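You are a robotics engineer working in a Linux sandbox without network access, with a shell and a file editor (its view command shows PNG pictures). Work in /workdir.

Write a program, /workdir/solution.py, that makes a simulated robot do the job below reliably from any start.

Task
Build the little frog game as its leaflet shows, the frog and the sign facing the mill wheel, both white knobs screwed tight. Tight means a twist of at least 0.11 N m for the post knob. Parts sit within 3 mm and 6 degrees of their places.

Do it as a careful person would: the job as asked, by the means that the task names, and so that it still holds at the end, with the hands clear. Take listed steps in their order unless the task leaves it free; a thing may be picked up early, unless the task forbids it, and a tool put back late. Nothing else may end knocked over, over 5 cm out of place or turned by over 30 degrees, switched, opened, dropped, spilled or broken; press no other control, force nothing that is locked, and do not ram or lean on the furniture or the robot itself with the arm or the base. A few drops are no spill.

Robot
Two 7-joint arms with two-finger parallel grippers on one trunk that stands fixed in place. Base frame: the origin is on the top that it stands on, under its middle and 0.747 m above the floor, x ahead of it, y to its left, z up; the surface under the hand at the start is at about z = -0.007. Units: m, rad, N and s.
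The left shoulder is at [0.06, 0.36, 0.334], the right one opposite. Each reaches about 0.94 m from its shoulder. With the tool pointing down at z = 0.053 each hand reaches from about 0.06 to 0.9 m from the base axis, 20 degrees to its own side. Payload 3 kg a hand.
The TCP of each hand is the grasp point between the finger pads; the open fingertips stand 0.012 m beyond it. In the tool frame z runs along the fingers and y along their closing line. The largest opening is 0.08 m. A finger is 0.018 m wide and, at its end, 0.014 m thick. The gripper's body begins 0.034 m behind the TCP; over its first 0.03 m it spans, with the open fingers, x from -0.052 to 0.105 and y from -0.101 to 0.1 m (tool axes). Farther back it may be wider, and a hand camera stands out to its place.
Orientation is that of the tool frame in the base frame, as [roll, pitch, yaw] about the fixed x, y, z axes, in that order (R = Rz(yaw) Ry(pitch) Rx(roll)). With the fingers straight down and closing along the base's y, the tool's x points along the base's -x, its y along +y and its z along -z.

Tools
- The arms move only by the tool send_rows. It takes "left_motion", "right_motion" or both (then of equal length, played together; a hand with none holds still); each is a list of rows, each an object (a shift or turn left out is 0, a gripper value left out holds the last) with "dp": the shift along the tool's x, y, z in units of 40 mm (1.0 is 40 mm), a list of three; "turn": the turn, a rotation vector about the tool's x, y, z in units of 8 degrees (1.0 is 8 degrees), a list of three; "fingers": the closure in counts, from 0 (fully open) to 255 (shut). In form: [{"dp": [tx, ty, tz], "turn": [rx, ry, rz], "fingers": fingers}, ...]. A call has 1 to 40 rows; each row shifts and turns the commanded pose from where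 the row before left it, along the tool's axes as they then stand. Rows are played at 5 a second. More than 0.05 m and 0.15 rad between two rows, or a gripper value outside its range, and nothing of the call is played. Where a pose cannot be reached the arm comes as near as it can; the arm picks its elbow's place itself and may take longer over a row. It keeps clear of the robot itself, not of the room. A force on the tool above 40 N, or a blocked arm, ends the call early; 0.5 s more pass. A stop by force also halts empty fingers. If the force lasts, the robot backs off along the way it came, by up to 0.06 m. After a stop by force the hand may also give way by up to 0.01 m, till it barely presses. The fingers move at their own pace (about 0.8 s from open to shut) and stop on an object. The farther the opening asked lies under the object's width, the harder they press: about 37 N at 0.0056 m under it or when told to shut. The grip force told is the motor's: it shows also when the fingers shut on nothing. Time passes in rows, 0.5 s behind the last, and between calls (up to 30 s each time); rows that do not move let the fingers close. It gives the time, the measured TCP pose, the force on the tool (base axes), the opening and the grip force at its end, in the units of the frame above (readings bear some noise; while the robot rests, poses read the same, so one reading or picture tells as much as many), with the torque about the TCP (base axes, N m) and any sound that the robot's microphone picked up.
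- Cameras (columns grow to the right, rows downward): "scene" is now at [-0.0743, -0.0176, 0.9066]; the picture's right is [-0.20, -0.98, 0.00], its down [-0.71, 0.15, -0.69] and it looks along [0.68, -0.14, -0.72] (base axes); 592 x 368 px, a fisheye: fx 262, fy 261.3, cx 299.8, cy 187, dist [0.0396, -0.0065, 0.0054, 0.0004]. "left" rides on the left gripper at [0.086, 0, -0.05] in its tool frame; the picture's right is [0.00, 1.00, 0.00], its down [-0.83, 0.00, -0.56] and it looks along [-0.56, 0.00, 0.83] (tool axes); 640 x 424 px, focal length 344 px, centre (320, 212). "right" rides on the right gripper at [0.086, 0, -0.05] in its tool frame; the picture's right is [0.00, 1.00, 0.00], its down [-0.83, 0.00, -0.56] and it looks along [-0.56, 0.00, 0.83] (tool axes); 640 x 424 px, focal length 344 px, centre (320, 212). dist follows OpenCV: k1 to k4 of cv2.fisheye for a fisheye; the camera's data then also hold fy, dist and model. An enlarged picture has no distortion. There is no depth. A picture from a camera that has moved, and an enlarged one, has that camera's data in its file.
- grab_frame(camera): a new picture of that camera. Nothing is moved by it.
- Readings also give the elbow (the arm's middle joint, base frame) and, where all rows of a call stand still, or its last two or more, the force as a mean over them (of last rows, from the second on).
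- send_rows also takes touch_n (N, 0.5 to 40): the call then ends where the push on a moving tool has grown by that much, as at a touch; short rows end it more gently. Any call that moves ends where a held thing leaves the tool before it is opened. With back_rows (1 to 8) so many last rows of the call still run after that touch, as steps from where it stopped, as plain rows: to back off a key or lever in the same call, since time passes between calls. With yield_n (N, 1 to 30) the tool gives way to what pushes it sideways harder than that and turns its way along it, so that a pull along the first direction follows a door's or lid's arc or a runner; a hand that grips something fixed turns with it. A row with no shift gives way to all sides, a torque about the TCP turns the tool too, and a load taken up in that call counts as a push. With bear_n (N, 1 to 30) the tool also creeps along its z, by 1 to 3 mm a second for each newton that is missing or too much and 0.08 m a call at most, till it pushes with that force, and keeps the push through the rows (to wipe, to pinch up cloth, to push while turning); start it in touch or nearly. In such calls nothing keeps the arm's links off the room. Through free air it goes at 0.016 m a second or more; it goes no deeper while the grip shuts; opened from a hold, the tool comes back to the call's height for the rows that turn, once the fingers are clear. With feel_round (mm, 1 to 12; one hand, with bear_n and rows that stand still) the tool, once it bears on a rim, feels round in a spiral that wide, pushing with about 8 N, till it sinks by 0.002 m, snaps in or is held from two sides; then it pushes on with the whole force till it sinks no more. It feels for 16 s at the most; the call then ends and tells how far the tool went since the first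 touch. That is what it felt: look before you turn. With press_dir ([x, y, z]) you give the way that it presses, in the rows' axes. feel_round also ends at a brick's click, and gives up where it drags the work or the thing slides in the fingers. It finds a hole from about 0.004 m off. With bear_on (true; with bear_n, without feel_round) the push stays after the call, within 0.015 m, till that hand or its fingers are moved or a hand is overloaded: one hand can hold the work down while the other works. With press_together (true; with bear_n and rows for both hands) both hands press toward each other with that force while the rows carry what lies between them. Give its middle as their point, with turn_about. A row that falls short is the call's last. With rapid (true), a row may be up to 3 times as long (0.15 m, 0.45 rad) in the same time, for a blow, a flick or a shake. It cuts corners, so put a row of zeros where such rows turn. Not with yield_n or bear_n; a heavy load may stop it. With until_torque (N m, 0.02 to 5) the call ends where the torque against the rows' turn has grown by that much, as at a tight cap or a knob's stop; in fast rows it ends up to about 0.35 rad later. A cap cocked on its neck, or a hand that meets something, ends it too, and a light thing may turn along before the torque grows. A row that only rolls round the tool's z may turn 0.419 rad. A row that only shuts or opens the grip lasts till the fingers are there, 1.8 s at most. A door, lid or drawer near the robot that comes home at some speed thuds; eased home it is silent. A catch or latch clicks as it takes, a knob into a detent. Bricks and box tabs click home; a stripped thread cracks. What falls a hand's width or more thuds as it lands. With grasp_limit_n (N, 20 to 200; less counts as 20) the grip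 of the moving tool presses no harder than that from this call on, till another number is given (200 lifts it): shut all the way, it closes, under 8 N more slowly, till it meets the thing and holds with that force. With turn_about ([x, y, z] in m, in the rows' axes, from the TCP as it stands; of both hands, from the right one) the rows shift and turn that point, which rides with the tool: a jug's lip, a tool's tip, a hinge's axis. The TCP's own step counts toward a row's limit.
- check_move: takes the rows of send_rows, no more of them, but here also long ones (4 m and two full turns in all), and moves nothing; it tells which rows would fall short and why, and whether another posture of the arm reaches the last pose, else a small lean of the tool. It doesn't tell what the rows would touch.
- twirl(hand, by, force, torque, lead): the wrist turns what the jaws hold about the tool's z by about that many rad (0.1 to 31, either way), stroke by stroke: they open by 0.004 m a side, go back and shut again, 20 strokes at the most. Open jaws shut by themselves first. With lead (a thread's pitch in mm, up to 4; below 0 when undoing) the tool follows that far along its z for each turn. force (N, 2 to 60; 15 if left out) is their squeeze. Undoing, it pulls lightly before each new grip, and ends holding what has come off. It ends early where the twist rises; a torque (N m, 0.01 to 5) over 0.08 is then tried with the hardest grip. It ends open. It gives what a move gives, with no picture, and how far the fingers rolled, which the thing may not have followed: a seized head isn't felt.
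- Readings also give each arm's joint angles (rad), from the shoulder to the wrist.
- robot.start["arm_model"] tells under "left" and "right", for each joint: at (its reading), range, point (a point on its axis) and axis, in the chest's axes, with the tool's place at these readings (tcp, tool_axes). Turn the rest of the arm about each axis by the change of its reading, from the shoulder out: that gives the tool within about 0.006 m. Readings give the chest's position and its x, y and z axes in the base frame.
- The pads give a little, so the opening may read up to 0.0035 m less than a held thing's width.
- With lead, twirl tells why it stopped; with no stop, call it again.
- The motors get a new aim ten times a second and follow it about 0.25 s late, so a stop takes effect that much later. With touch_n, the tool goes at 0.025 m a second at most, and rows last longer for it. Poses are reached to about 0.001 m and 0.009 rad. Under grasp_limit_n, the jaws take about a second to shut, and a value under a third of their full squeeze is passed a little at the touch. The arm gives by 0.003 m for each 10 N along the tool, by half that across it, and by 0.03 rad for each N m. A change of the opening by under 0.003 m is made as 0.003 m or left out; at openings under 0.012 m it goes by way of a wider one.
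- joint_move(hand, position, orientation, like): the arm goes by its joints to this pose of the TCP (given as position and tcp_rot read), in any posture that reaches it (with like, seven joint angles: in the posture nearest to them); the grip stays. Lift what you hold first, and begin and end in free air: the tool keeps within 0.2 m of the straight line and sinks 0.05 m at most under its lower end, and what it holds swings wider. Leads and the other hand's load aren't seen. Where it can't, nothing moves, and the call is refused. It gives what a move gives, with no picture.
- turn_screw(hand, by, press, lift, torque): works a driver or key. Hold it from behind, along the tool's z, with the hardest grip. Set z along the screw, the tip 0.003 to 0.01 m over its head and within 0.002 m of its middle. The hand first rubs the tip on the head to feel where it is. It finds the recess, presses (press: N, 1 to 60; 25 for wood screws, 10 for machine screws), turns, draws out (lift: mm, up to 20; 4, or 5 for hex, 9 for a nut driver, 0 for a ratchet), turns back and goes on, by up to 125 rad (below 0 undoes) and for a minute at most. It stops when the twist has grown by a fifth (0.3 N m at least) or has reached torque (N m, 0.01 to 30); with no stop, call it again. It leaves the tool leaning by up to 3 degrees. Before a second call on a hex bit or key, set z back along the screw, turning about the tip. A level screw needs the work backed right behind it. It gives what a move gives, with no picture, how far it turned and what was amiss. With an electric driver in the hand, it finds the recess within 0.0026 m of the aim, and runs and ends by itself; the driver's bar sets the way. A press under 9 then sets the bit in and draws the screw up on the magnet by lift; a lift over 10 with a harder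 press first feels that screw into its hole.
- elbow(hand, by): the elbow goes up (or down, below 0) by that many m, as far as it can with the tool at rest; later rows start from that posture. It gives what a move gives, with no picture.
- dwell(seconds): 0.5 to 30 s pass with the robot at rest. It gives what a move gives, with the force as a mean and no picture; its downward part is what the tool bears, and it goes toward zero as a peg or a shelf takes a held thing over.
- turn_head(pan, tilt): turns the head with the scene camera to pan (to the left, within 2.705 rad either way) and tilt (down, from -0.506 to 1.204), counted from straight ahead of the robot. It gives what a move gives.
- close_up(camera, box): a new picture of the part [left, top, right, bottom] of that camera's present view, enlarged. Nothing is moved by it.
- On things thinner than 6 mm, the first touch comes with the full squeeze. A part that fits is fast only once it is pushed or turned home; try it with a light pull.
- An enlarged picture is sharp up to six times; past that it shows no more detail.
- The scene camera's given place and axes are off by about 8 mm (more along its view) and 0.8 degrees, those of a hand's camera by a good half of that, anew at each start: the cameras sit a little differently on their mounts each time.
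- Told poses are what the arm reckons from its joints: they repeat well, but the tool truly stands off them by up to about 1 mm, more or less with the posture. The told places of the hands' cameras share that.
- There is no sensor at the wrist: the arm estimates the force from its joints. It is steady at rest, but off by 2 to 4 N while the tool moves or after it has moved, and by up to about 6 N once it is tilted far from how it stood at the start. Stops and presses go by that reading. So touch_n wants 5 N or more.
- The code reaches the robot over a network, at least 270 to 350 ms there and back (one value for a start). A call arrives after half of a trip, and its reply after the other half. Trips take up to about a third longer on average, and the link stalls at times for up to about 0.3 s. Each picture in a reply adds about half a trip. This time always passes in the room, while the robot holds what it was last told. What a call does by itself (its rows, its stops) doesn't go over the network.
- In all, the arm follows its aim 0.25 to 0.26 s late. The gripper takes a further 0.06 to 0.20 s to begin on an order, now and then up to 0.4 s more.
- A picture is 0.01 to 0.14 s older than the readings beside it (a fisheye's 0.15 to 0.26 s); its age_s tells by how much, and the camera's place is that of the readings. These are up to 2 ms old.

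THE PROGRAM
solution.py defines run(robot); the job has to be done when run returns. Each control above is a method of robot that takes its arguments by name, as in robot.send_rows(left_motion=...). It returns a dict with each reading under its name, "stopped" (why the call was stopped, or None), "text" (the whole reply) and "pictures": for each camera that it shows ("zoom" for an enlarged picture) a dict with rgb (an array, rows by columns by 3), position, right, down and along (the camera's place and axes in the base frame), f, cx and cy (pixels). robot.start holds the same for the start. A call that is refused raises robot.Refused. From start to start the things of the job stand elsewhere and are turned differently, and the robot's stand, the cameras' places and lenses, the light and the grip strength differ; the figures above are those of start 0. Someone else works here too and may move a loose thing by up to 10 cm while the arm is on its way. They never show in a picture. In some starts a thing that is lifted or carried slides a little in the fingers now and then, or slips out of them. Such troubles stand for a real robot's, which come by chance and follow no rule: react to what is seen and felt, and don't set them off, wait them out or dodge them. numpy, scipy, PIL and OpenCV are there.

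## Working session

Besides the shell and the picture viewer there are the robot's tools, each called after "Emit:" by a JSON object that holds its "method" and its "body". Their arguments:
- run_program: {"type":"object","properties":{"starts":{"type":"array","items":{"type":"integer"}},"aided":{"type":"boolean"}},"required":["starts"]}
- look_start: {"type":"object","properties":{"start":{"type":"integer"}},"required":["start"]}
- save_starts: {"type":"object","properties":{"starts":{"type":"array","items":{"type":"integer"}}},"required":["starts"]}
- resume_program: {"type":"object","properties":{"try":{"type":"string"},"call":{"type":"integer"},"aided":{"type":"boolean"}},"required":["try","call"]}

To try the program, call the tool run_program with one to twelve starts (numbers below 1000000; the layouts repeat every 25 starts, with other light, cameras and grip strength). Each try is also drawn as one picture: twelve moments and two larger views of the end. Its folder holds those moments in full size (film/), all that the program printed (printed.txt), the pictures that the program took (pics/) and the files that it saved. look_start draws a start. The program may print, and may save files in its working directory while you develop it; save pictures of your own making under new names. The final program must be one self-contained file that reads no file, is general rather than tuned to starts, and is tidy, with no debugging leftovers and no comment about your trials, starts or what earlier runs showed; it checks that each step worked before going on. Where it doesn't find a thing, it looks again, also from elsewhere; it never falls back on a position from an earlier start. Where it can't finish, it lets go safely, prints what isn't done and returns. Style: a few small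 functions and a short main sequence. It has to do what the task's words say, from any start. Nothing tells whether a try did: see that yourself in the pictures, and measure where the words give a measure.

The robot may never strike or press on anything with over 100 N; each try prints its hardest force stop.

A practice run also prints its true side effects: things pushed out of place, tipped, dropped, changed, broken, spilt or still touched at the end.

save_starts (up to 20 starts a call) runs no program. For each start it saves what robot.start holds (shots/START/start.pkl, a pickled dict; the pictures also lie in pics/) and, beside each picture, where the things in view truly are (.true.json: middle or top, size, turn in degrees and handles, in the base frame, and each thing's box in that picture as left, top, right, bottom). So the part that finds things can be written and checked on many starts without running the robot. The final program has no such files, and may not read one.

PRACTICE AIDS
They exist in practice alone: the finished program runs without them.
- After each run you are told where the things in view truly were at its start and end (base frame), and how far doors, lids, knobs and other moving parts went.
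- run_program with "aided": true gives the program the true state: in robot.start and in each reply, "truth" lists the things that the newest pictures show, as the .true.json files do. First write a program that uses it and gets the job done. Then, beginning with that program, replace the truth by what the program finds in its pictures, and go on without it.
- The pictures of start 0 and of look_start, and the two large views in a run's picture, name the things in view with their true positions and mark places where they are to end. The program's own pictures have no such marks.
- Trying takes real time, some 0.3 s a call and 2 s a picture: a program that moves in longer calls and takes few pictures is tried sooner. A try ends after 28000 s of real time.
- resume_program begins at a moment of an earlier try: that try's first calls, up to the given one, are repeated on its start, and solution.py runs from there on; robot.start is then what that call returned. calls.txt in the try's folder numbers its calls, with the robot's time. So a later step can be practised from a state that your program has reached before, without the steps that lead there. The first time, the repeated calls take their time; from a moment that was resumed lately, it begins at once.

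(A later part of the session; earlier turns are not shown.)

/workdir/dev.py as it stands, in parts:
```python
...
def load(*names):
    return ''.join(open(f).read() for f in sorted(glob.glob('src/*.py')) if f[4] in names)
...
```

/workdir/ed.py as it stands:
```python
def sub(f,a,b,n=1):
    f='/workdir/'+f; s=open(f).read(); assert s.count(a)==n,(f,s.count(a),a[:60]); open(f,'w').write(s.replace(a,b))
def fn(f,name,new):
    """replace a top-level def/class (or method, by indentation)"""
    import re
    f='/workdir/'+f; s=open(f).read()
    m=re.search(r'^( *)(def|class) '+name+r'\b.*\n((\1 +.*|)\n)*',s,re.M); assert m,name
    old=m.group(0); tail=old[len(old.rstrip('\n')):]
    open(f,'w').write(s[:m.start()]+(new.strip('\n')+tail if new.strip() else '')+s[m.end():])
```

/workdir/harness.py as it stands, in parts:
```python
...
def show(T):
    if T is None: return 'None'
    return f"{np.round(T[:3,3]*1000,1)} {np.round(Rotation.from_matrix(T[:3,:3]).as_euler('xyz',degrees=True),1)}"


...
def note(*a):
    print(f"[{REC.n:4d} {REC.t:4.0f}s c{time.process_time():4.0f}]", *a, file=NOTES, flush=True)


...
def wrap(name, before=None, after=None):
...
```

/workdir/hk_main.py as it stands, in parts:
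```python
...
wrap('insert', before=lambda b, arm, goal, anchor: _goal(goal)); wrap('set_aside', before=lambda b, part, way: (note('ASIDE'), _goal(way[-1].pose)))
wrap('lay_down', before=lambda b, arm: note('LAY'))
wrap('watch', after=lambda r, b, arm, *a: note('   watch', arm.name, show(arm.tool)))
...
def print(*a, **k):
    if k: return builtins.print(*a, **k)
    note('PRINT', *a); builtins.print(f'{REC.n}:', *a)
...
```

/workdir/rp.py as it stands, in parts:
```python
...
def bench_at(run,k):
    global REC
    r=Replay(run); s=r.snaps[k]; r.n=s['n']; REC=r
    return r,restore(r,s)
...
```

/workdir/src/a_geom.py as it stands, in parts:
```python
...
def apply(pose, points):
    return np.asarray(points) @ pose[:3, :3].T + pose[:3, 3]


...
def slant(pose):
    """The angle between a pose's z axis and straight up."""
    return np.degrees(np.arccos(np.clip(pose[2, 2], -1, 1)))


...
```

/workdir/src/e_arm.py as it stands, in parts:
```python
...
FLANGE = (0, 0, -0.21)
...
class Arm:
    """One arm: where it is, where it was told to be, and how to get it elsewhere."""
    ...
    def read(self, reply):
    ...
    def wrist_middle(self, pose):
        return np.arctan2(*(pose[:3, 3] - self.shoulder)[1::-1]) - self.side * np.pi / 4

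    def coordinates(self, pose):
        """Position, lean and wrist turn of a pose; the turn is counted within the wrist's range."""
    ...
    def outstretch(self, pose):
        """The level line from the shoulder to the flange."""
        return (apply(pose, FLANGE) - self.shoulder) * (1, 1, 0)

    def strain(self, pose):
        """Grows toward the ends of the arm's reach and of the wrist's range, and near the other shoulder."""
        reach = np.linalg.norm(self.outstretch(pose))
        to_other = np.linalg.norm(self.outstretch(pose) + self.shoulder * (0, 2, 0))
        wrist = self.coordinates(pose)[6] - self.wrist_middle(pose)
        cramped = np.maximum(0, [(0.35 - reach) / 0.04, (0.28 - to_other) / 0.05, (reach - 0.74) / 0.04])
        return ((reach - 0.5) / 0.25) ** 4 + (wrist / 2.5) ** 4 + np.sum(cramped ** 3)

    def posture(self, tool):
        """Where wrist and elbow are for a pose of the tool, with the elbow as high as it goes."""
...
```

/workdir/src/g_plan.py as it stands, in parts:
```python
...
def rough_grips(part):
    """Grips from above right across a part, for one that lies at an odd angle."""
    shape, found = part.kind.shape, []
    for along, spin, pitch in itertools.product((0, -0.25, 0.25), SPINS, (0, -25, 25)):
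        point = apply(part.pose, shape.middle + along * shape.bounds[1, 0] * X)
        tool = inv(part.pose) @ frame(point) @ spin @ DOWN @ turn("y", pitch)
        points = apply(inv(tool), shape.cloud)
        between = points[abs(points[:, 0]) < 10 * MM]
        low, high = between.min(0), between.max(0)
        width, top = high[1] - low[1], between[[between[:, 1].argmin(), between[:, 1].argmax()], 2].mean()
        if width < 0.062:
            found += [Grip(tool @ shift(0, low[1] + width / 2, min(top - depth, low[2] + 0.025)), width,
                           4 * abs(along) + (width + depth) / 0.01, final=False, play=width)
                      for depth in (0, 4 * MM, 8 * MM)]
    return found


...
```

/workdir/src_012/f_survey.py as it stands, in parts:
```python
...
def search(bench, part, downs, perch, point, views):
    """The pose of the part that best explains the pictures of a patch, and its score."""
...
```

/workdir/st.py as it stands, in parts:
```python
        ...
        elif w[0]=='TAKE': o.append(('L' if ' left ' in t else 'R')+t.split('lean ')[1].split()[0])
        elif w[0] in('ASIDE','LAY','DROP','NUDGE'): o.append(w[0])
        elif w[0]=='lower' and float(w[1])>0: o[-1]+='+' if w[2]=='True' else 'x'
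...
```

```bash
cd /workdir && cat > e1.py <<'E'
exec(open('rp.py').read())
import re,collections
D=[x for s in (0,1,2) for x in pickle.load(open(f'runs/013_start{s}/reach.pkl','rb'))]
r,b=bench_at('012_start8',0)
print([t for n,_,ok,t in D if not ok][0][:500])
def why(t):
    m=re.search(r'(other arm|joint [\d, ]+at its end|body|too far|beyond|itself|turns in all|at most)',t); return m.group(1) if m else t[:70]
print(collections.Counter((n[0],why(t)) for n,_,ok,t in D if not ok).most_common(16))
im=np.full((520,1040,3),255,np.uint8)
for n,tool,ok,t in D:
    f=apply(tool,FLANGE); w=why(t)
    c=(0,170,0) if ok else (255,0,0) if 'other' in w else (0,200,255) if 'body' in w or 'itself' in w else (0,0,255) if '4' in w else (0,0,0)
    cv2.circle(im,(int((0.15-f[1])*640)+520*(n=='right'),int((0.72-f[0])*640)),2 if slant(tool)>140 else 3,c,-1 if slant(tool)>140 else 1)
for o in (0,520):
    for rr in (0.2,0.25,0.3,0.35): cv2.circle(im,(int(0.51*640)+o,int(0.66*640)),int(rr*640),(150,150,150),1)
cv2.circle(im,(int(-0.21*640),int(0.66*640)),int(0.78*640),(150,150,150),1)
cv2.imwrite('v/a.png',im)
E
OMP_NUM_THREADS=1 python e1.py
```

```text
left hand would fall short: row 4, 5, 6, 7, 8 (row 4: the arm would meet the robot's body; short by 0.035 m and 0.087 rad; no clear posture reaches the last pose from here; it does with the tool turned by [-0.227, 0.017, -0.105] rad about the base axes)
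[(('l', 'other arm'), 140), (('r', 'body'), 104), (('l', 'left hand would fall short: row 6, 7, 8 (row 6: the arm is stretched; '), 94), (('l', 'body'), 62), (('l', 'left hand would fall short: row 6, 7, 8, 9, 10 (row 6: the arm is stre'), 62), (('l', 'left hand would fall short: row 5, 6, 7, 8, 9, 10 (row 5: the arm is s'), 35), (('r', 'joint 2, 4 at its end'), 31), (('r', 'joint 4 at its end'), 26), (('l', 'left hand would fall short: row 5, 6, 7, 8 (row 5: the arm is stretche'), 21), (('l', 'left hand would fall short: row 5, 6, 7 (row 5: the arm is stretched; '), 19), (('l', 'left hand would fall short: row 5, 6, 7, 8, 9 (row 5: the arm is stret'), 15), (('l', 'joint 7 at its end'), 12), (('r', 'joint 4, 7 at its end'), 6), (('l', 'left hand would fall short: row 6, 7, 8, 9, 10, 11 (row 6: the arm is '), 6), (('l', 'left hand would fall short: row 8, 9 (row 8: the arm is stretched; sho'), 5), (('l', 'left hand would fall short: row 5, 7 (row 5: the arm is stretched; sho'), 5)]
```

View /workdir/v/a.png

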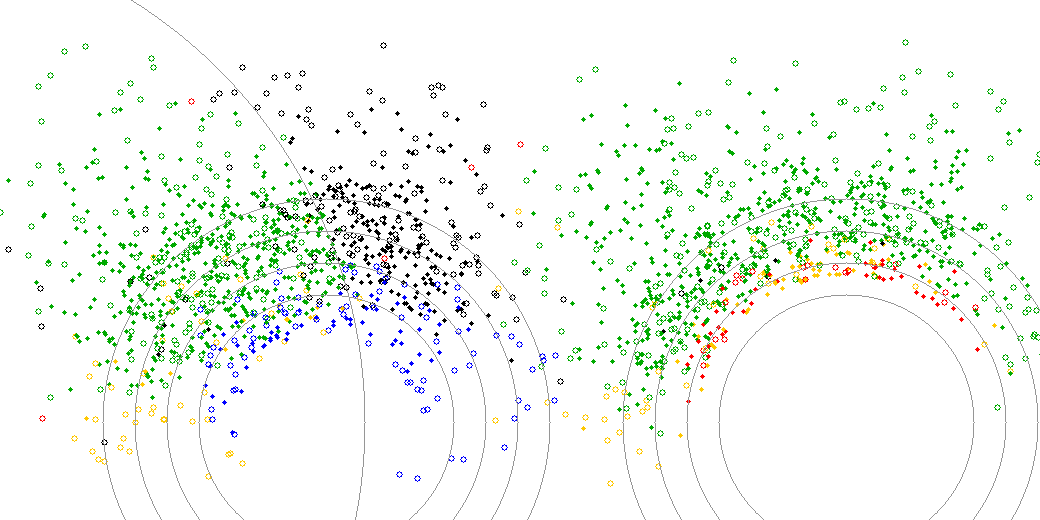

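```bash
cd /workdir && cat > e1.py <<'E'
from ed import *
fn('src/e_arm.py','strain','''
    def strain(self, pose):
        """Grows toward the ends of the arm's reach and of the wrist's range, and near the robot itself."""
        line = self.outstretch(pose)
        reach, to_other = np.linalg.norm([line, line + self.shoulder * (0, 2, 0)], axis=1)
        wrist = self.coordinates(pose)[6] - self.wrist_middle(pose)
        cramped = np.maximum(0, [0.335 - reach, reach - 0.727, 0.262 - to_other, 0.14 - line[0]]) / 0.035
        return ((reach - 0.5) / 0.25) ** 4 + (wrist / 2.5) ** 4 + np.sum(cramped ** 3)
''')
sub('src/g_plan.py','SPINS, (0, -25, 25)):','SPINS, (0, -20, 20, -40, 40)):')
sub('hk_main.py',"wrap('lay_down'","""_unt = Arm.untangle
def _untangle(self):
    note('UNTANGLE', self.name, self.joints, show(self.tool)); _unt(self)
Arm.untangle = _untangle
wrap('lay_down'""")
sub('st.py',"'NUDGE')","'DRAG','UNTANGLE','REFUSED')")
E
python e1.py && python build.py hk_main.py && cp -r src src_014
```

```text
1899 lines
```

Emit:
{"method": "run_program", "body": {"starts": [0,2,3,5,6,7,8,10,11]}}

```text
start 0: the program ran to its end; ended at 1367 s after 557 calls; force stops 0; side effects: none; picture: runs/014_start0/film.png
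truly, at the start (base frame, m): frog game case middle [0.376, 0.093, 0.078], turned -92.0 degrees; sign panel middle [0.456, 0.361, 0.057], turned -92.0 degrees; side panel middle [0.336, 0.365, 0.022], turned -92.0 degrees; side panel middle [0.396, 0.363, 0.022], turned -92.0 degrees; brass frog middle [0.461, -0.109, 0.028], turned -87.0 degrees; brass bridge middle [0.332, -0.147, 0.022], turned -114.0 degrees; brass bridge middle [0.341, -0.279, 0.009], turned 108.0 degrees; mill wheel middle [0.401, -0.167, 0.024], turned -87.0 degrees; brass sun middle [0.474, -0.219, 0.035], turned -87.0 degrees; post knob middle [0.314, -0.073, 0.018], turned 88.0 degrees; post knob middle [0.449, -0.284, 0.013], turned 179.0 degrees; pump piston leaflet middle [0.679, -0.188, 0.125], turned -92.0 degrees; frog game leaflet middle [0.685, 0.401, 0.125], turned -92.0 degrees; figure board middle [0.406, -0.167, 0.012], turned -87.0 degrees; panel rack middle [0.396, 0.363, 0.004], turned -92.0 degrees
truly, at the end (base frame, m): frog game case middle [0.375, 0.093, 0.078], turned -92.0 degrees; sign panel middle [0.483, 0.089, 0.108], turned -92.0 degrees; side panel middle [0.372, -0.025, 0.073], turned 178.0 degrees; side panel middle [0.381, 0.211, 0.073], turned 178.0 degrees; brass frog middle [0.408, 0.092, 0.079], turned -93.0 degrees; brass bridge middle [0.318, 0.025, 0.073], turned -92.0 degrees; brass bridge middle [0.323, 0.165, 0.073], turned -92.0 degrees; mill wheel middle [0.32, 0.094, 0.075], turned -92.0 degrees; brass sun middle [0.484, 0.089, 0.184], turned -92.0 degrees; post knob middle [0.488, 0.207, 0.169], turned 47.0 degrees; post knob middle [0.479, -0.029, 0.169], turned 169.0 degrees
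557: The frog game is built.

start 2: the program ran to its end; ended at 1739 s after 757 calls; force stops 0; side effects: none; picture: runs/014_start2/film.png
truly, at the start (base frame, m): frog game case middle [0.316, 0.041, 0.084], turned -90.0 degrees; sign panel middle [0.394, 0.314, 0.063], turned -90.0 degrees; side panel middle [0.274, 0.313, 0.028], turned -90.0 degrees; side panel middle [0.367, 0.291, 0.028], turned 88.0 degrees; brass frog middle [0.381, -0.174, 0.034], turned -88.0 degrees; brass bridge middle [0.25, -0.218, 0.028], turned 142.0 degrees; brass bridge middle [0.26, -0.324, 0.024], turned 95.0 degrees; mill wheel middle [0.32, -0.231, 0.03], turned -88.0 degrees; brass sun middle [0.392, -0.284, 0.041], turned -88.0 degrees; post knob middle [0.318, -0.153, 0.024], turned -88.0 degrees; post knob middle [0.213, -0.277, 0.019], turned -92.0 degrees; pump piston leaflet middle [0.595, -0.243, 0.131], turned -93.0 degrees; frog game leaflet middle [0.595, 0.277, 0.131], turned -94.0 degrees; figure board middle [0.325, -0.231, 0.018], turned -88.0 degrees
truly, at the end (base frame, m): frog game case middle [0.319, 0.04, 0.084], turned -90.0 degrees; sign panel middle [0.427, 0.042, 0.114], turned -89.0 degrees; side panel middle [0.321, -0.078, 0.079], turned -180.0 degrees; side panel middle [0.318, 0.158, 0.079], turned -179.0 degrees; brass frog middle [0.352, 0.04, 0.085], turned -90.0 degrees; brass bridge middle [0.265, -0.031, 0.079], turned 90.0 degrees; brass bridge middle [0.264, 0.11, 0.079], turned 90.0 degrees; mill wheel middle [0.265, 0.039, 0.081], turned -90.0 degrees; brass sun middle [0.427, 0.041, 0.19], turned -89.0 degrees; post knob middle [0.428, -0.077, 0.175], turned -155.0 degrees; post knob middle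 [0.426, 0.159, 0.175], turned -170.0 degrees
194: Trouble: the bridge slipped from the fingers.
490: Trouble: the sun has swung too far in the fingers.
623: Trouble: the knob cannot be gripped.
757: The frog game is built.

start 3: the program ran to its end; ended at 1547 s after 686 calls; force stops 0; side effects: none; picture: runs/014_start3/film.png
truly, at the start (base frame, m): frog game case middle [0.268, 0.02, 0.078], turned -167.0 degrees; sign panel middle [0.373, 0.296, 0.056], turned -84.0 degrees; side panel middle [0.254, 0.283, 0.021], turned -84.0 degrees; side panel middle [0.313, 0.289, 0.021], turned -84.0 degrees; brass frog middle [0.48, -0.188, 0.025], turned -14.0 degrees; brass bridge middle [0.338, -0.148, 0.008], turned 94.0 degrees; brass bridge middle [0.282, -0.363, 0.013], turned -179.0 degrees; mill wheel middle [0.367, -0.238, 0.023], turned -84.0 degrees; brass sun middle [0.444, -0.285, 0.034], turned -84.0 degrees; post knob middle [0.369, -0.179, 0.017], turned 0.0 degrees; post knob middle [0.402, -0.337, 0.017], turned 174.0 degrees; frog game leaflet middle [0.549, 0.248, 0.125], turned -90.0 degrees; pump piston leaflet middle [0.676, -0.213, 0.125], turned -84.0 degrees; figure board middle [0.373, -0.237, 0.011], turned -84.0 degrees
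truly, at the end (base frame, m): frog game case middle [0.268, 0.02, 0.078], turned -167.0 degrees; sign panel middle [0.293, -0.086, 0.107], turned -167.0 degrees; side panel middle [0.153, -0.008, 0.072], turned -77.0 degrees; side panel middle [0.383, 0.046, 0.072], turned 103.0 degrees; brass frog middle [0.276, -0.012, 0.079], turned -168.0 degrees; brass bridge middle [0.324, 0.089, 0.073], turned 13.0 degrees; brass bridge middle [0.188, 0.058, 0.073], turned -167.0 degrees; mill wheel middle [0.256, 0.074, 0.074], turned -167.0 degrees; brass sun middle [0.293, -0.086, 0.183], turned -167.0 degrees; post knob middle [0.178, -0.112, 0.168], turned 71.0 degrees; post knob middle [0.408, -0.059, 0.168], turned -149.0 degrees
551: Trouble: the knob on its post is out of reach.
686: The frog game is built.

start 5: the program ran to its end; ended at 1486 s after 604 calls; force stops 0; side effects: none; picture: runs/014_start5/film.png
truly, at the start (base frame, m): frog game case middle [0.313, 0.101, 0.077], turned -170.0 degrees; sign panel middle [0.401, 0.375, 0.056], turned -83.0 degrees; side panel middle [0.282, 0.36, 0.021], turned -83.0 degrees; side panel middle [0.341, 0.368, 0.021], turned -83.0 degrees; brass frog middle [0.471, -0.097, 0.027], turned -129.0 degrees; brass bridge middle [0.316, -0.083, 0.021], turned 106.0 degrees; brass bridge middle [0.28, -0.191, 0.017], turned -24.0 degrees; mill wheel middle [0.378, -0.161, 0.023], turned -85.0 degrees; brass sun middle [0.453, -0.21, 0.034], turned -85.0 degrees; post knob middle [0.371, -0.084, 0.017], turned -85.0 degrees; post knob middle [0.386, -0.239, 0.017], turned -85.0 degrees; frog game leaflet middle [0.56, 0.329, 0.125], turned -87.0 degrees; figure board middle [0.383,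 -0.161, 0.011], turned -85.0 degrees; panel rack middle [0.341, 0.368, 0.003], turned -83.0 degrees; pump piston leaflet middle [0.686, -0.142, 0.125], turned -85.0 degrees
truly, at the end (base frame, m): frog game case middle [0.313, 0.1, 0.077], turned -170.0 degrees; sign panel middle [0.331, -0.007, 0.107], turned -170.0 degrees; side panel middle [0.197, 0.08, 0.072], turned 100.0 degrees; side panel middle [0.429, 0.12, 0.072], turned 100.0 degrees; brass frog middle [0.319, 0.067, 0.078], turned -171.0 degrees; brass bridge middle [0.235, 0.142, 0.072], turned -170.0 degrees; brass bridge middle [0.373, 0.165, 0.072], turned -170.0 degrees; mill wheel middle [0.304, 0.154, 0.074], turned 10.0 degrees; brass sun middle [0.331, -0.007, 0.183], turned -170.0 degrees; post knob middle [0.215, -0.027, 0.168], turned -55.0 degrees; post knob middle [0.448, 0.013, 0.168], turned -85.0 degrees
604: The frog game is built.

start 6: the program ran to its end; ended at 1414 s after 607 calls; force stops 1, the hardest at 40 N; side effects: none; picture: runs/014_start6/film.png
truly, at the start (base frame, m): frog game case middle [0.317, -0.002, 0.081], turned -80.0 degrees; sign panel middle [0.388, 0.284, 0.059], turned -82.0 degrees; side panel middle [0.269, 0.268, 0.024], turned -82.0 degrees; side panel middle [0.303, 0.258, 0.024], turned -86.0 degrees; brass frog middle [0.443, -0.202, 0.031], turned -76.0 degrees; brass bridge middle [0.274, -0.186, 0.025], turned -23.0 degrees; brass bridge middle [0.264, -0.31, 0.025], turned 94.0 degrees; mill wheel middle [0.348, -0.266, 0.027], turned -88.0 degrees; brass sun middle [0.42, -0.319, 0.037], turned -88.0 degrees; post knob middle [0.346, -0.188, 0.02], turned -88.0 degrees; post knob middle [0.299,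 -0.384, 0.017], turned 155.0 degrees; pump piston leaflet middle [0.67, -0.237, 0.128], turned -84.0 degrees; frog game leaflet middle [0.583, 0.297, 0.128], turned -86.0 degrees; figure board middle [0.353, -0.266, 0.014], turned -88.0 degrees
truly, at the end (base frame, m): frog game case middle [0.318, -0.003, 0.081], turned -81.0 degrees; sign panel middle [0.423, 0.015, 0.11], turned -81.0 degrees; side panel middle [0.338, -0.119, 0.075], turned -171.0 degrees; side panel middle [0.299, 0.113, 0.075], turned -171.0 degrees; brass frog middle [0.35, 0.002, 0.082], turned -80.0 degrees; brass bridge middle [0.275, -0.081, 0.076], turned -81.0 degrees; brass bridge middle [0.252, 0.057, 0.076], turned 100.0 degrees; mill wheel middle [0.263, -0.012, 0.078], turned -81.0 degrees; brass sun middle [0.424, 0.015, 0.186], turned -81.0 degrees; post knob middle [0.443, -0.101, 0.172], turned -109.0 degrees; post knob middle [0.405, 0.131, 0.172], turned -4.0 degrees
59: Trouble: the frog cannot be made out in the fingers.
88: Trouble: the frog slipped from the fingers.
607: The frog game is built.

start 7: the program ran to its end; ended at 1401 s after 592 calls; force stops 0; side effects: none; picture: runs/014_start7/film.png
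truly, at the start (base frame, m): frog game case middle [0.323, 0.101, 0.077], turned -87.0 degrees; sign panel middle [0.41, 0.368, 0.056], turned -91.0 degrees; side panel middle [0.29, 0.37, 0.021], turned -91.0 degrees; side panel middle [0.35, 0.369, 0.021], turned -91.0 degrees; brass frog middle [0.431, -0.147, 0.027], turned 173.0 degrees; brass bridge middle [0.276, -0.108, 0.021], turned -93.0 degrees; brass bridge middle [0.23, -0.249, 0.012], turned 73.0 degrees; mill wheel middle [0.338, -0.166, 0.023], turned -93.0 degrees; brass sun middle [0.406, -0.224, 0.034], turned -93.0 degrees; post knob middle [0.314, -0.099, 0.017], turned 84.0 degrees; post knob middle [0.351, -0.244, 0.017], turned 19.0 degrees; pump piston leaflet middle [0.643, -0.177, 0.125], turned -91.0 degrees; frog game leaflet middle [0.623, 0.423, 0.125], turned -97.0 degrees; panel rack middle [0.35, 0.369, 0.003], turned -91.0 degrees; figure board middle [0.343, -0.166, 0.011], turned -93.0 degrees
truly, at the end (base frame, m): frog game case middle [0.322, 0.101, 0.077], turned -87.0 degrees; sign panel middle [0.429, 0.108, 0.107], turned -87.0 degrees; side panel middle [0.327, -0.017, 0.072], turned -177.0 degrees; side panel middle [0.318, 0.219, 0.072], turned -177.0 degrees; brass frog middle [0.355, 0.102, 0.078], turned -87.0 degrees; brass bridge middle [0.265, 0.168, 0.072], turned -87.0 degrees; brass bridge middle [0.27, 0.028, 0.072], turned 93.0 degrees; mill wheel middle [0.268, 0.098, 0.074], turned -87.0 degrees; brass sun middle [0.429, 0.108, 0.183], turned -87.0 degrees; post knob middle [0.425, 0.223, 0.168], turned 86.0 degrees; post knob middle [0.436, -0.012, 0.168], turned -5.0 degrees
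54: Trouble: the frog slipped from the fingers.
592: The frog game is built.

start 8: the program ran to its end; ended at 1535 s after 664 calls; force stops 0; side effects: none; picture: runs/014_start8/film.png
truly, at the start (base frame, m): frog game case middle [0.355, 0.077, 0.077], turned -84.0 degrees; sign panel middle [0.418, 0.367, 0.055], turned -77.0 degrees; side panel middle [0.302, 0.34, 0.02], turned -77.0 degrees; side panel middle [0.36, 0.354, 0.02], turned -77.0 degrees; brass frog middle [0.503, -0.135, 0.024], turned 5.0 degrees; brass bridge middle [0.248, -0.207, -0.002], turned -42.0 degrees; brass bridge middle [0.507, -0.259, 0.012], turned -111.0 degrees; mill wheel middle [0.388, -0.181, 0.023], turned -84.0 degrees; brass sun middle [0.464, -0.228, 0.033], turned -84.0 degrees; post knob middle [0.347, -0.092, 0.016], turned 100.0 degrees; post knob middle [0.418, -0.296, 0.012], turned -32.0 degrees; pump piston leaflet middle [0.697, -0.158, 0.124], turned -84.0 degrees; figure board middle [0.394, -0.181, 0.01], turned -84.0 degrees; frog game leaflet middle [0.634, 0.399, 0.124], turned -85.0 degrees
truly, at the end (base frame, m): frog game case middle [0.356, 0.076, 0.077], turned -84.0 degrees; sign panel middle [0.463, 0.088, 0.106], turned -84.0 degrees; side panel middle [0.369, -0.041, 0.071], turned -174.0 degrees; side panel middle [0.343, 0.193, 0.071], turned -174.0 degrees; brass frog middle [0.388, 0.08, 0.078], turned -84.0 degrees; brass bridge middle [0.294, 0.14, 0.072], turned -84.0 degrees; brass bridge middle [0.308, 0.001, 0.072], turned -84.0 degrees; mill wheel middle [0.302, 0.07, 0.074], turned -84.0 degrees; brass sun middle [0.463, 0.088, 0.182], turned -84.0 degrees; post knob middle [0.45, 0.205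, 0.168], turned 84.0 degrees; post knob middle [0.476, -0.029, 0.168], turned -34.0 degrees
186: Trouble: the bridge is not where it was seen.
372: Trouble: the side panel slipped from the fingers.
664: The frog game is built.

start 10: the program ran to its end; ended at 1606 s after 1029 calls; force stops 0; side effects: none; picture: runs/014_start10/film.png
truly, at the start (base frame, m): frog game case middle [0.341, -0.012, 0.079], turned -92.0 degrees; sign panel middle [0.418, 0.256, 0.057], turned -92.0 degrees; side panel middle [0.298, 0.259, 0.022], turned -92.0 degrees; side panel middle [0.358, 0.257, 0.022], turned -92.0 degrees; brass frog middle [0.453, -0.234, 0.029], turned -31.0 degrees; brass bridge middle [0.278, -0.205, 0.023], turned -169.0 degrees; brass bridge middle [0.242, -0.354, 0.019], turned 150.0 degrees; mill wheel middle [0.339, -0.299, 0.025], turned -98.0 degrees; brass sun middle [0.401, -0.364, 0.035], turned -98.0 degrees; post knob middle [0.339, -0.233, 0.018], turned -79.0 degrees; post knob middle [0.328, -0.377, 0.018], turned -98.0 degrees; frog game leaflet middle [0.606, 0.281, 0.126], turned -92.0 degrees; pump piston leaflet middle [0.647, -0.291, 0.126], turned -92.0 degrees; figure board middle [0.345, -0.3, 0.012], turned -98.0 degrees
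truly, at the end (base frame, m): frog game case middle [0.344, 0.297, 0.079], turned -100.0 degrees; sign panel middle [0.458, 0.522, 0.057], turned -101.0 degrees; side panel middle [0.322, 0.181, 0.087], turned 170.0 degrees; side panel middle [0.399, 0.534, 0.022], turned -101.0 degrees; brass frog middle [0.376, 0.291, 0.08], turned -100.0 degrees; brass bridge middle [0.277, 0.238, 0.074], turned -100.0 degrees; brass bridge middle [0.303, 0.376, 0.074], turned 80.0 degrees; mill wheel middle [0.29, 0.307, 0.076], turned -100.0 degrees; brass sun middle [0.205, -0.132, 0.016], turned -149.0 degrees; post knob middle [0.241, 0.244, 0.069], turned 79.0 degrees; post knob middle [0.313, -0.037, 0.009], turned 6.0 degrees; panel rack middle [0.399, 0.535, 0.005], turned -100.0 degrees
214: Trouble: the bridge does not sit right.
261: Trouble: the fingers met something on their way to the bridge.
417: Trouble: the fingers met something on their way to the side panel.
452: Trouble: the fingers met something on their way to the side panel.
487: Trouble: the fingers met something on their way to the side panel.
522: Trouble: the fingers met something on their way to the side panel.
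557: Trouble: the fingers met something on their way to the side panel.
617: Trouble: the side panel does not sit right.
680: Trouble: the side panel does not sit right.
746: Trouble: the side panel does not sit right.
812: Trouble: the side panel does not sit right.
878: Trouble: the side panel does not sit right.
944: Trouble: the side panel does not sit right.
1010: Trouble: the side panel does not sit right.
1029: Not fitted: side panel, side panel, sign, sun, knob, knob.

start 11: the program ran to its end; ended at 1416 s after 660 calls; force stops 0; side effects: none; picture: runs/014_start11/film.png
truly, at the start (base frame, m): frog game case middle [0.321, 0.131, 0.079], turned -173.0 degrees; sign panel middle [0.367, 0.423, 0.058], turned -74.0 degrees; side panel middle [0.252, 0.391, 0.023], turned -74.0 degrees; side panel middle [0.31, 0.407, 0.023], turned -74.0 degrees; brass frog middle [0.465, -0.075, 0.028], turned -139.0 degrees; brass bridge middle [0.268, -0.076, 0.023], turned 104.0 degrees; brass bridge middle [0.29, -0.237, 0.014], turned -16.0 degrees; mill wheel middle [0.354, -0.12, 0.025], turned -83.0 degrees; brass sun middle [0.43, -0.166, 0.036], turned -83.0 degrees; post knob middle [0.318, -0.037, 0.019], turned -173.0 degrees; post knob middle [0.399, -0.231, 0.015], turned 157.0 degrees; pump piston leaflet middle [0.662, -0.094, 0.126], turned -83.0 degrees; figure board middle [0.359, -0.119, 0.013], turned -83.0 degrees; frog game leaflet middle [0.545, 0.417, 0.126], turned -86.0 degrees
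truly, at the end (base frame, m): frog game case middle [0.321, 0.13, 0.079], turned -173.0 degrees; sign panel middle [0.334, 0.023, 0.109], turned -173.0 degrees; side panel middle [0.204, 0.116, 0.074], turned 97.0 degrees; side panel middle [0.438, 0.145, 0.074], turned 97.0 degrees; brass frog middle [0.325, 0.098, 0.08], turned -174.0 degrees; brass bridge middle [0.245, 0.177, 0.074], turned -173.0 degrees; brass bridge middle [0.384, 0.194, 0.074], turned -173.0 degrees; mill wheel middle [0.315, 0.186, 0.076], turned 7.0 degrees; brass sun middle [0.334, 0.022, 0.185], turned 7.0 degrees; post knob middle [0.217, 0.009, 0.17], turned -158.0 degrees; post knob middle [0.451, 0.038, 0.17], turned 60.0 degrees; frog game leaflet middle [0.545, 0.417, 0.126], turned -86.0 degrees
394: Trouble: the sign slipped from the fingers.
660: The frog game is built.
```

```bash
cd /workdir && ls && wc -l src/*.py && ls runs | tail -20 && python st.py runs/014_*
```

```text
build.py
dev.py
e1.py
ed.py
fitcase.py
fitparts.py
hand.py
harness.py
hk_drop.py
hk_exp.py
hk_main.py
hk_survey.py
lib0.py
mont.py
mount0.pkl
mv.py
n.sh
pics
pp.py
rp.py
runs
shots
solution.py
src
src_008
src_011
src_012
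src_014
st.py
start0
t.py
t2.py
t3.py
t4.py
v
why.py
  174 src/a_geom.py
  252 src/b_shapes.py
  260 src/c_vision.py
  221 src/e_arm.py
  211 src/f_survey.py
  258 src/g_plan.py
  353 src/h_work.py
 1729 total
012_start10
012_start11
012_start2
012_start4
012_start5
012_start6
012_start7
012_start8
013_start0
013_start1
013_start2
014_start0
014_start10
014_start11
014_start2
014_start3
014_start5
014_start6
014_start7
014_start8
014_start0 c173 |0@34 frog R0+ |1@76 mill L15+ |2@119 brid L1+ |3@161 brid L19 R53+ UNTANGLE |4@223 side R15+ |5@267 side ASIDE L0 |6@294 side R15+ |7@338 sign L0+ |8@381 sun R1+ |9@423 knob R22+ |10@474 knob R15x "frog game is built."
014_start10 c385 |0@36 frog R2+ |1@80 mill L21+ UNTANGLE |2@127 brid L0+ |3@172 brid R34+ [brid@214 0.04LOST] "the bridge does not sit right." UNTANGLE |4@231 brid L32 "the fingers met something on their way to the" |5@274 brid L59 UNTANGLE R64 UNTANGLE+ |6@359 side L6 "the fingers met something on their way to the" |7@432 side L1 "the fingers met something on their way to the" |8@467 side L15 "the fingers met something on their way to the" |9@502 side L15 "the fingers met something on their way to the" |10@537 side L1 "the fingers met something on their way to the" |11@572 side L0+ [side@617 0.71LOST] "the side panel does not sit right." |12@633 side R15+ [side@680 0.73LOST] "the side panel does not sit right." UNTANGLE |13@699 side R15+ [side@746 0.68LOST] "the side panel does not sit right." UNTANGLE |14@765 side R2+ [side@812 0.71LOST] "the side panel does not sit right." UNTANGLE |15@831 side R15+ [side@878 0.73LOST] "the side panel does not sit right." UNTANGLE |16@897 side R2+ [side@944 0.7LOST] "the side panel does not sit right." UNTANGLE |17@963 side R15+ [side@1010 0.55LOST] "the side panel does not sit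 right." UNTANGLE "fitted: side panel, side panel, sign, sun, kn"
014_start11 c170 |0@34 frog R15+ UNTANGLE |1@78 mill R15+ |2@121 brid R1+ |3@164 brid L1+ |4@206 side ASIDE R1 |5@232 side R15+ |6@295 side ASIDE L0 |7@325 side R15+ |8@374 sign L0 "the sign slipped from the fingers." |9@416 sign L9+ |10@465 sun R1+ |11@508 knob R0+ |12@565 knob R27+ [knob@648 0.95LOST] "frog game is built."
014_start2 c302 |0@36 frog L1+ UNTANGLE |1@82 mill L15+ UNTANGLE |2@130 brid L0+ |3@174 brid L20 LAY "the bridge slipped from the fingers." UNTANGLE |4@199 brid L20 LAY |5@236 brid L31 R63+ |6@297 side R15+ |7@342 side ASIDE L0 UNTANGLE |8@374 side L15+ |9@419 sign L0+ |10@466 sun R7 "the sun has swung too far in the fingers." LAY |11@520 sun R0+ |12@564 knob R1x |13@620 knob "the knob cannot be gripped." |14@651 knob L40 LAY |15@673 knob L0x "frog game is built."
014_start3 c192 |0@36 frog R16+ UNTANGLE |1@82 mill L15+ |2@127 brid R30+ UNTANGLE |3@173 brid L16 R67 L68+ |4@255 side R15 UNTANGLE+ |5@307 side ASIDE R5 |6@337 side ASIDE L15 |7@370 side R15+ |8@420 sign L15+ |9@468 sun R0+ UNTANGLE |10@517 knob R14x "the knob on its post is out of reach." |11@581 knob |12@603 knob R2x "frog game is built."
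014_start5 c210 |0@36 frog R1+ |1@78 mill R16+ |2@124 brid R1+ |3@167 brid L11 R60 L75+ UNTANGLE |4@244 side R15 UNTANGLE+ UNTANGLE |5@301 side ASIDE L0 |6@329 side L30+ |7@376 sign L0+ UNTANGLE |8@424 sun R1+ |9@466 knob R1+ |10@520 knob R1x "frog game is built."
014_start6 c199 |0@36 frog R0 <52 send_rows stopped in row 17 (right hand): the force on the tool > m0.22 "the frog cannot be made out in the fingers." LAY |1@70 frog R4 "the frog slipped from the fingers." |2@92 frog R5+ |3@136 mill L16+ |4@179 brid L0+ |5@222 brid L15+ UNTANGLE |6@267 side R1+ |7@311 side ASIDE L1 |8@340 side R1+ |9@384 sign L1+ |10@428 sun R5+ |11@468 knob R1x |12@521 knob R42x "frog game is built."
014_start7 c232 |0@36 frog R1 "the frog slipped from the fingers." UNTANGLE |1@60 frog R3+ |2@107 mill L16+ UNTANGLE |3@155 brid L15+ |4@199 brid R15+ |5@242 side R15+ |6@286 side ASIDE L0 |7@313 side R15+ |8@357 sign L0+ |9@403 sun R1++ |10@455 knob L5x |11@508 knob R3+ "frog game is built."
014_start8 c217 |0@36 frog L25+ |1@80 mill L16+ UNTANGLE |2@127 brid R15+ |3@169 brid L3 "the bridge is not where it was seen." |4@199 brid L0 LAY |5@224 brid L31 R60+ |6@282 side R14+ |7@326 side ASIDE L1 |8@353 side R14 "the side panel slipped from the fingers." |9@391 side R14+ |10@439 sign L1+ |11@484 sun R0+ |12@526 knob R24x |13@579 knob R14+ "frog game is built."
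```

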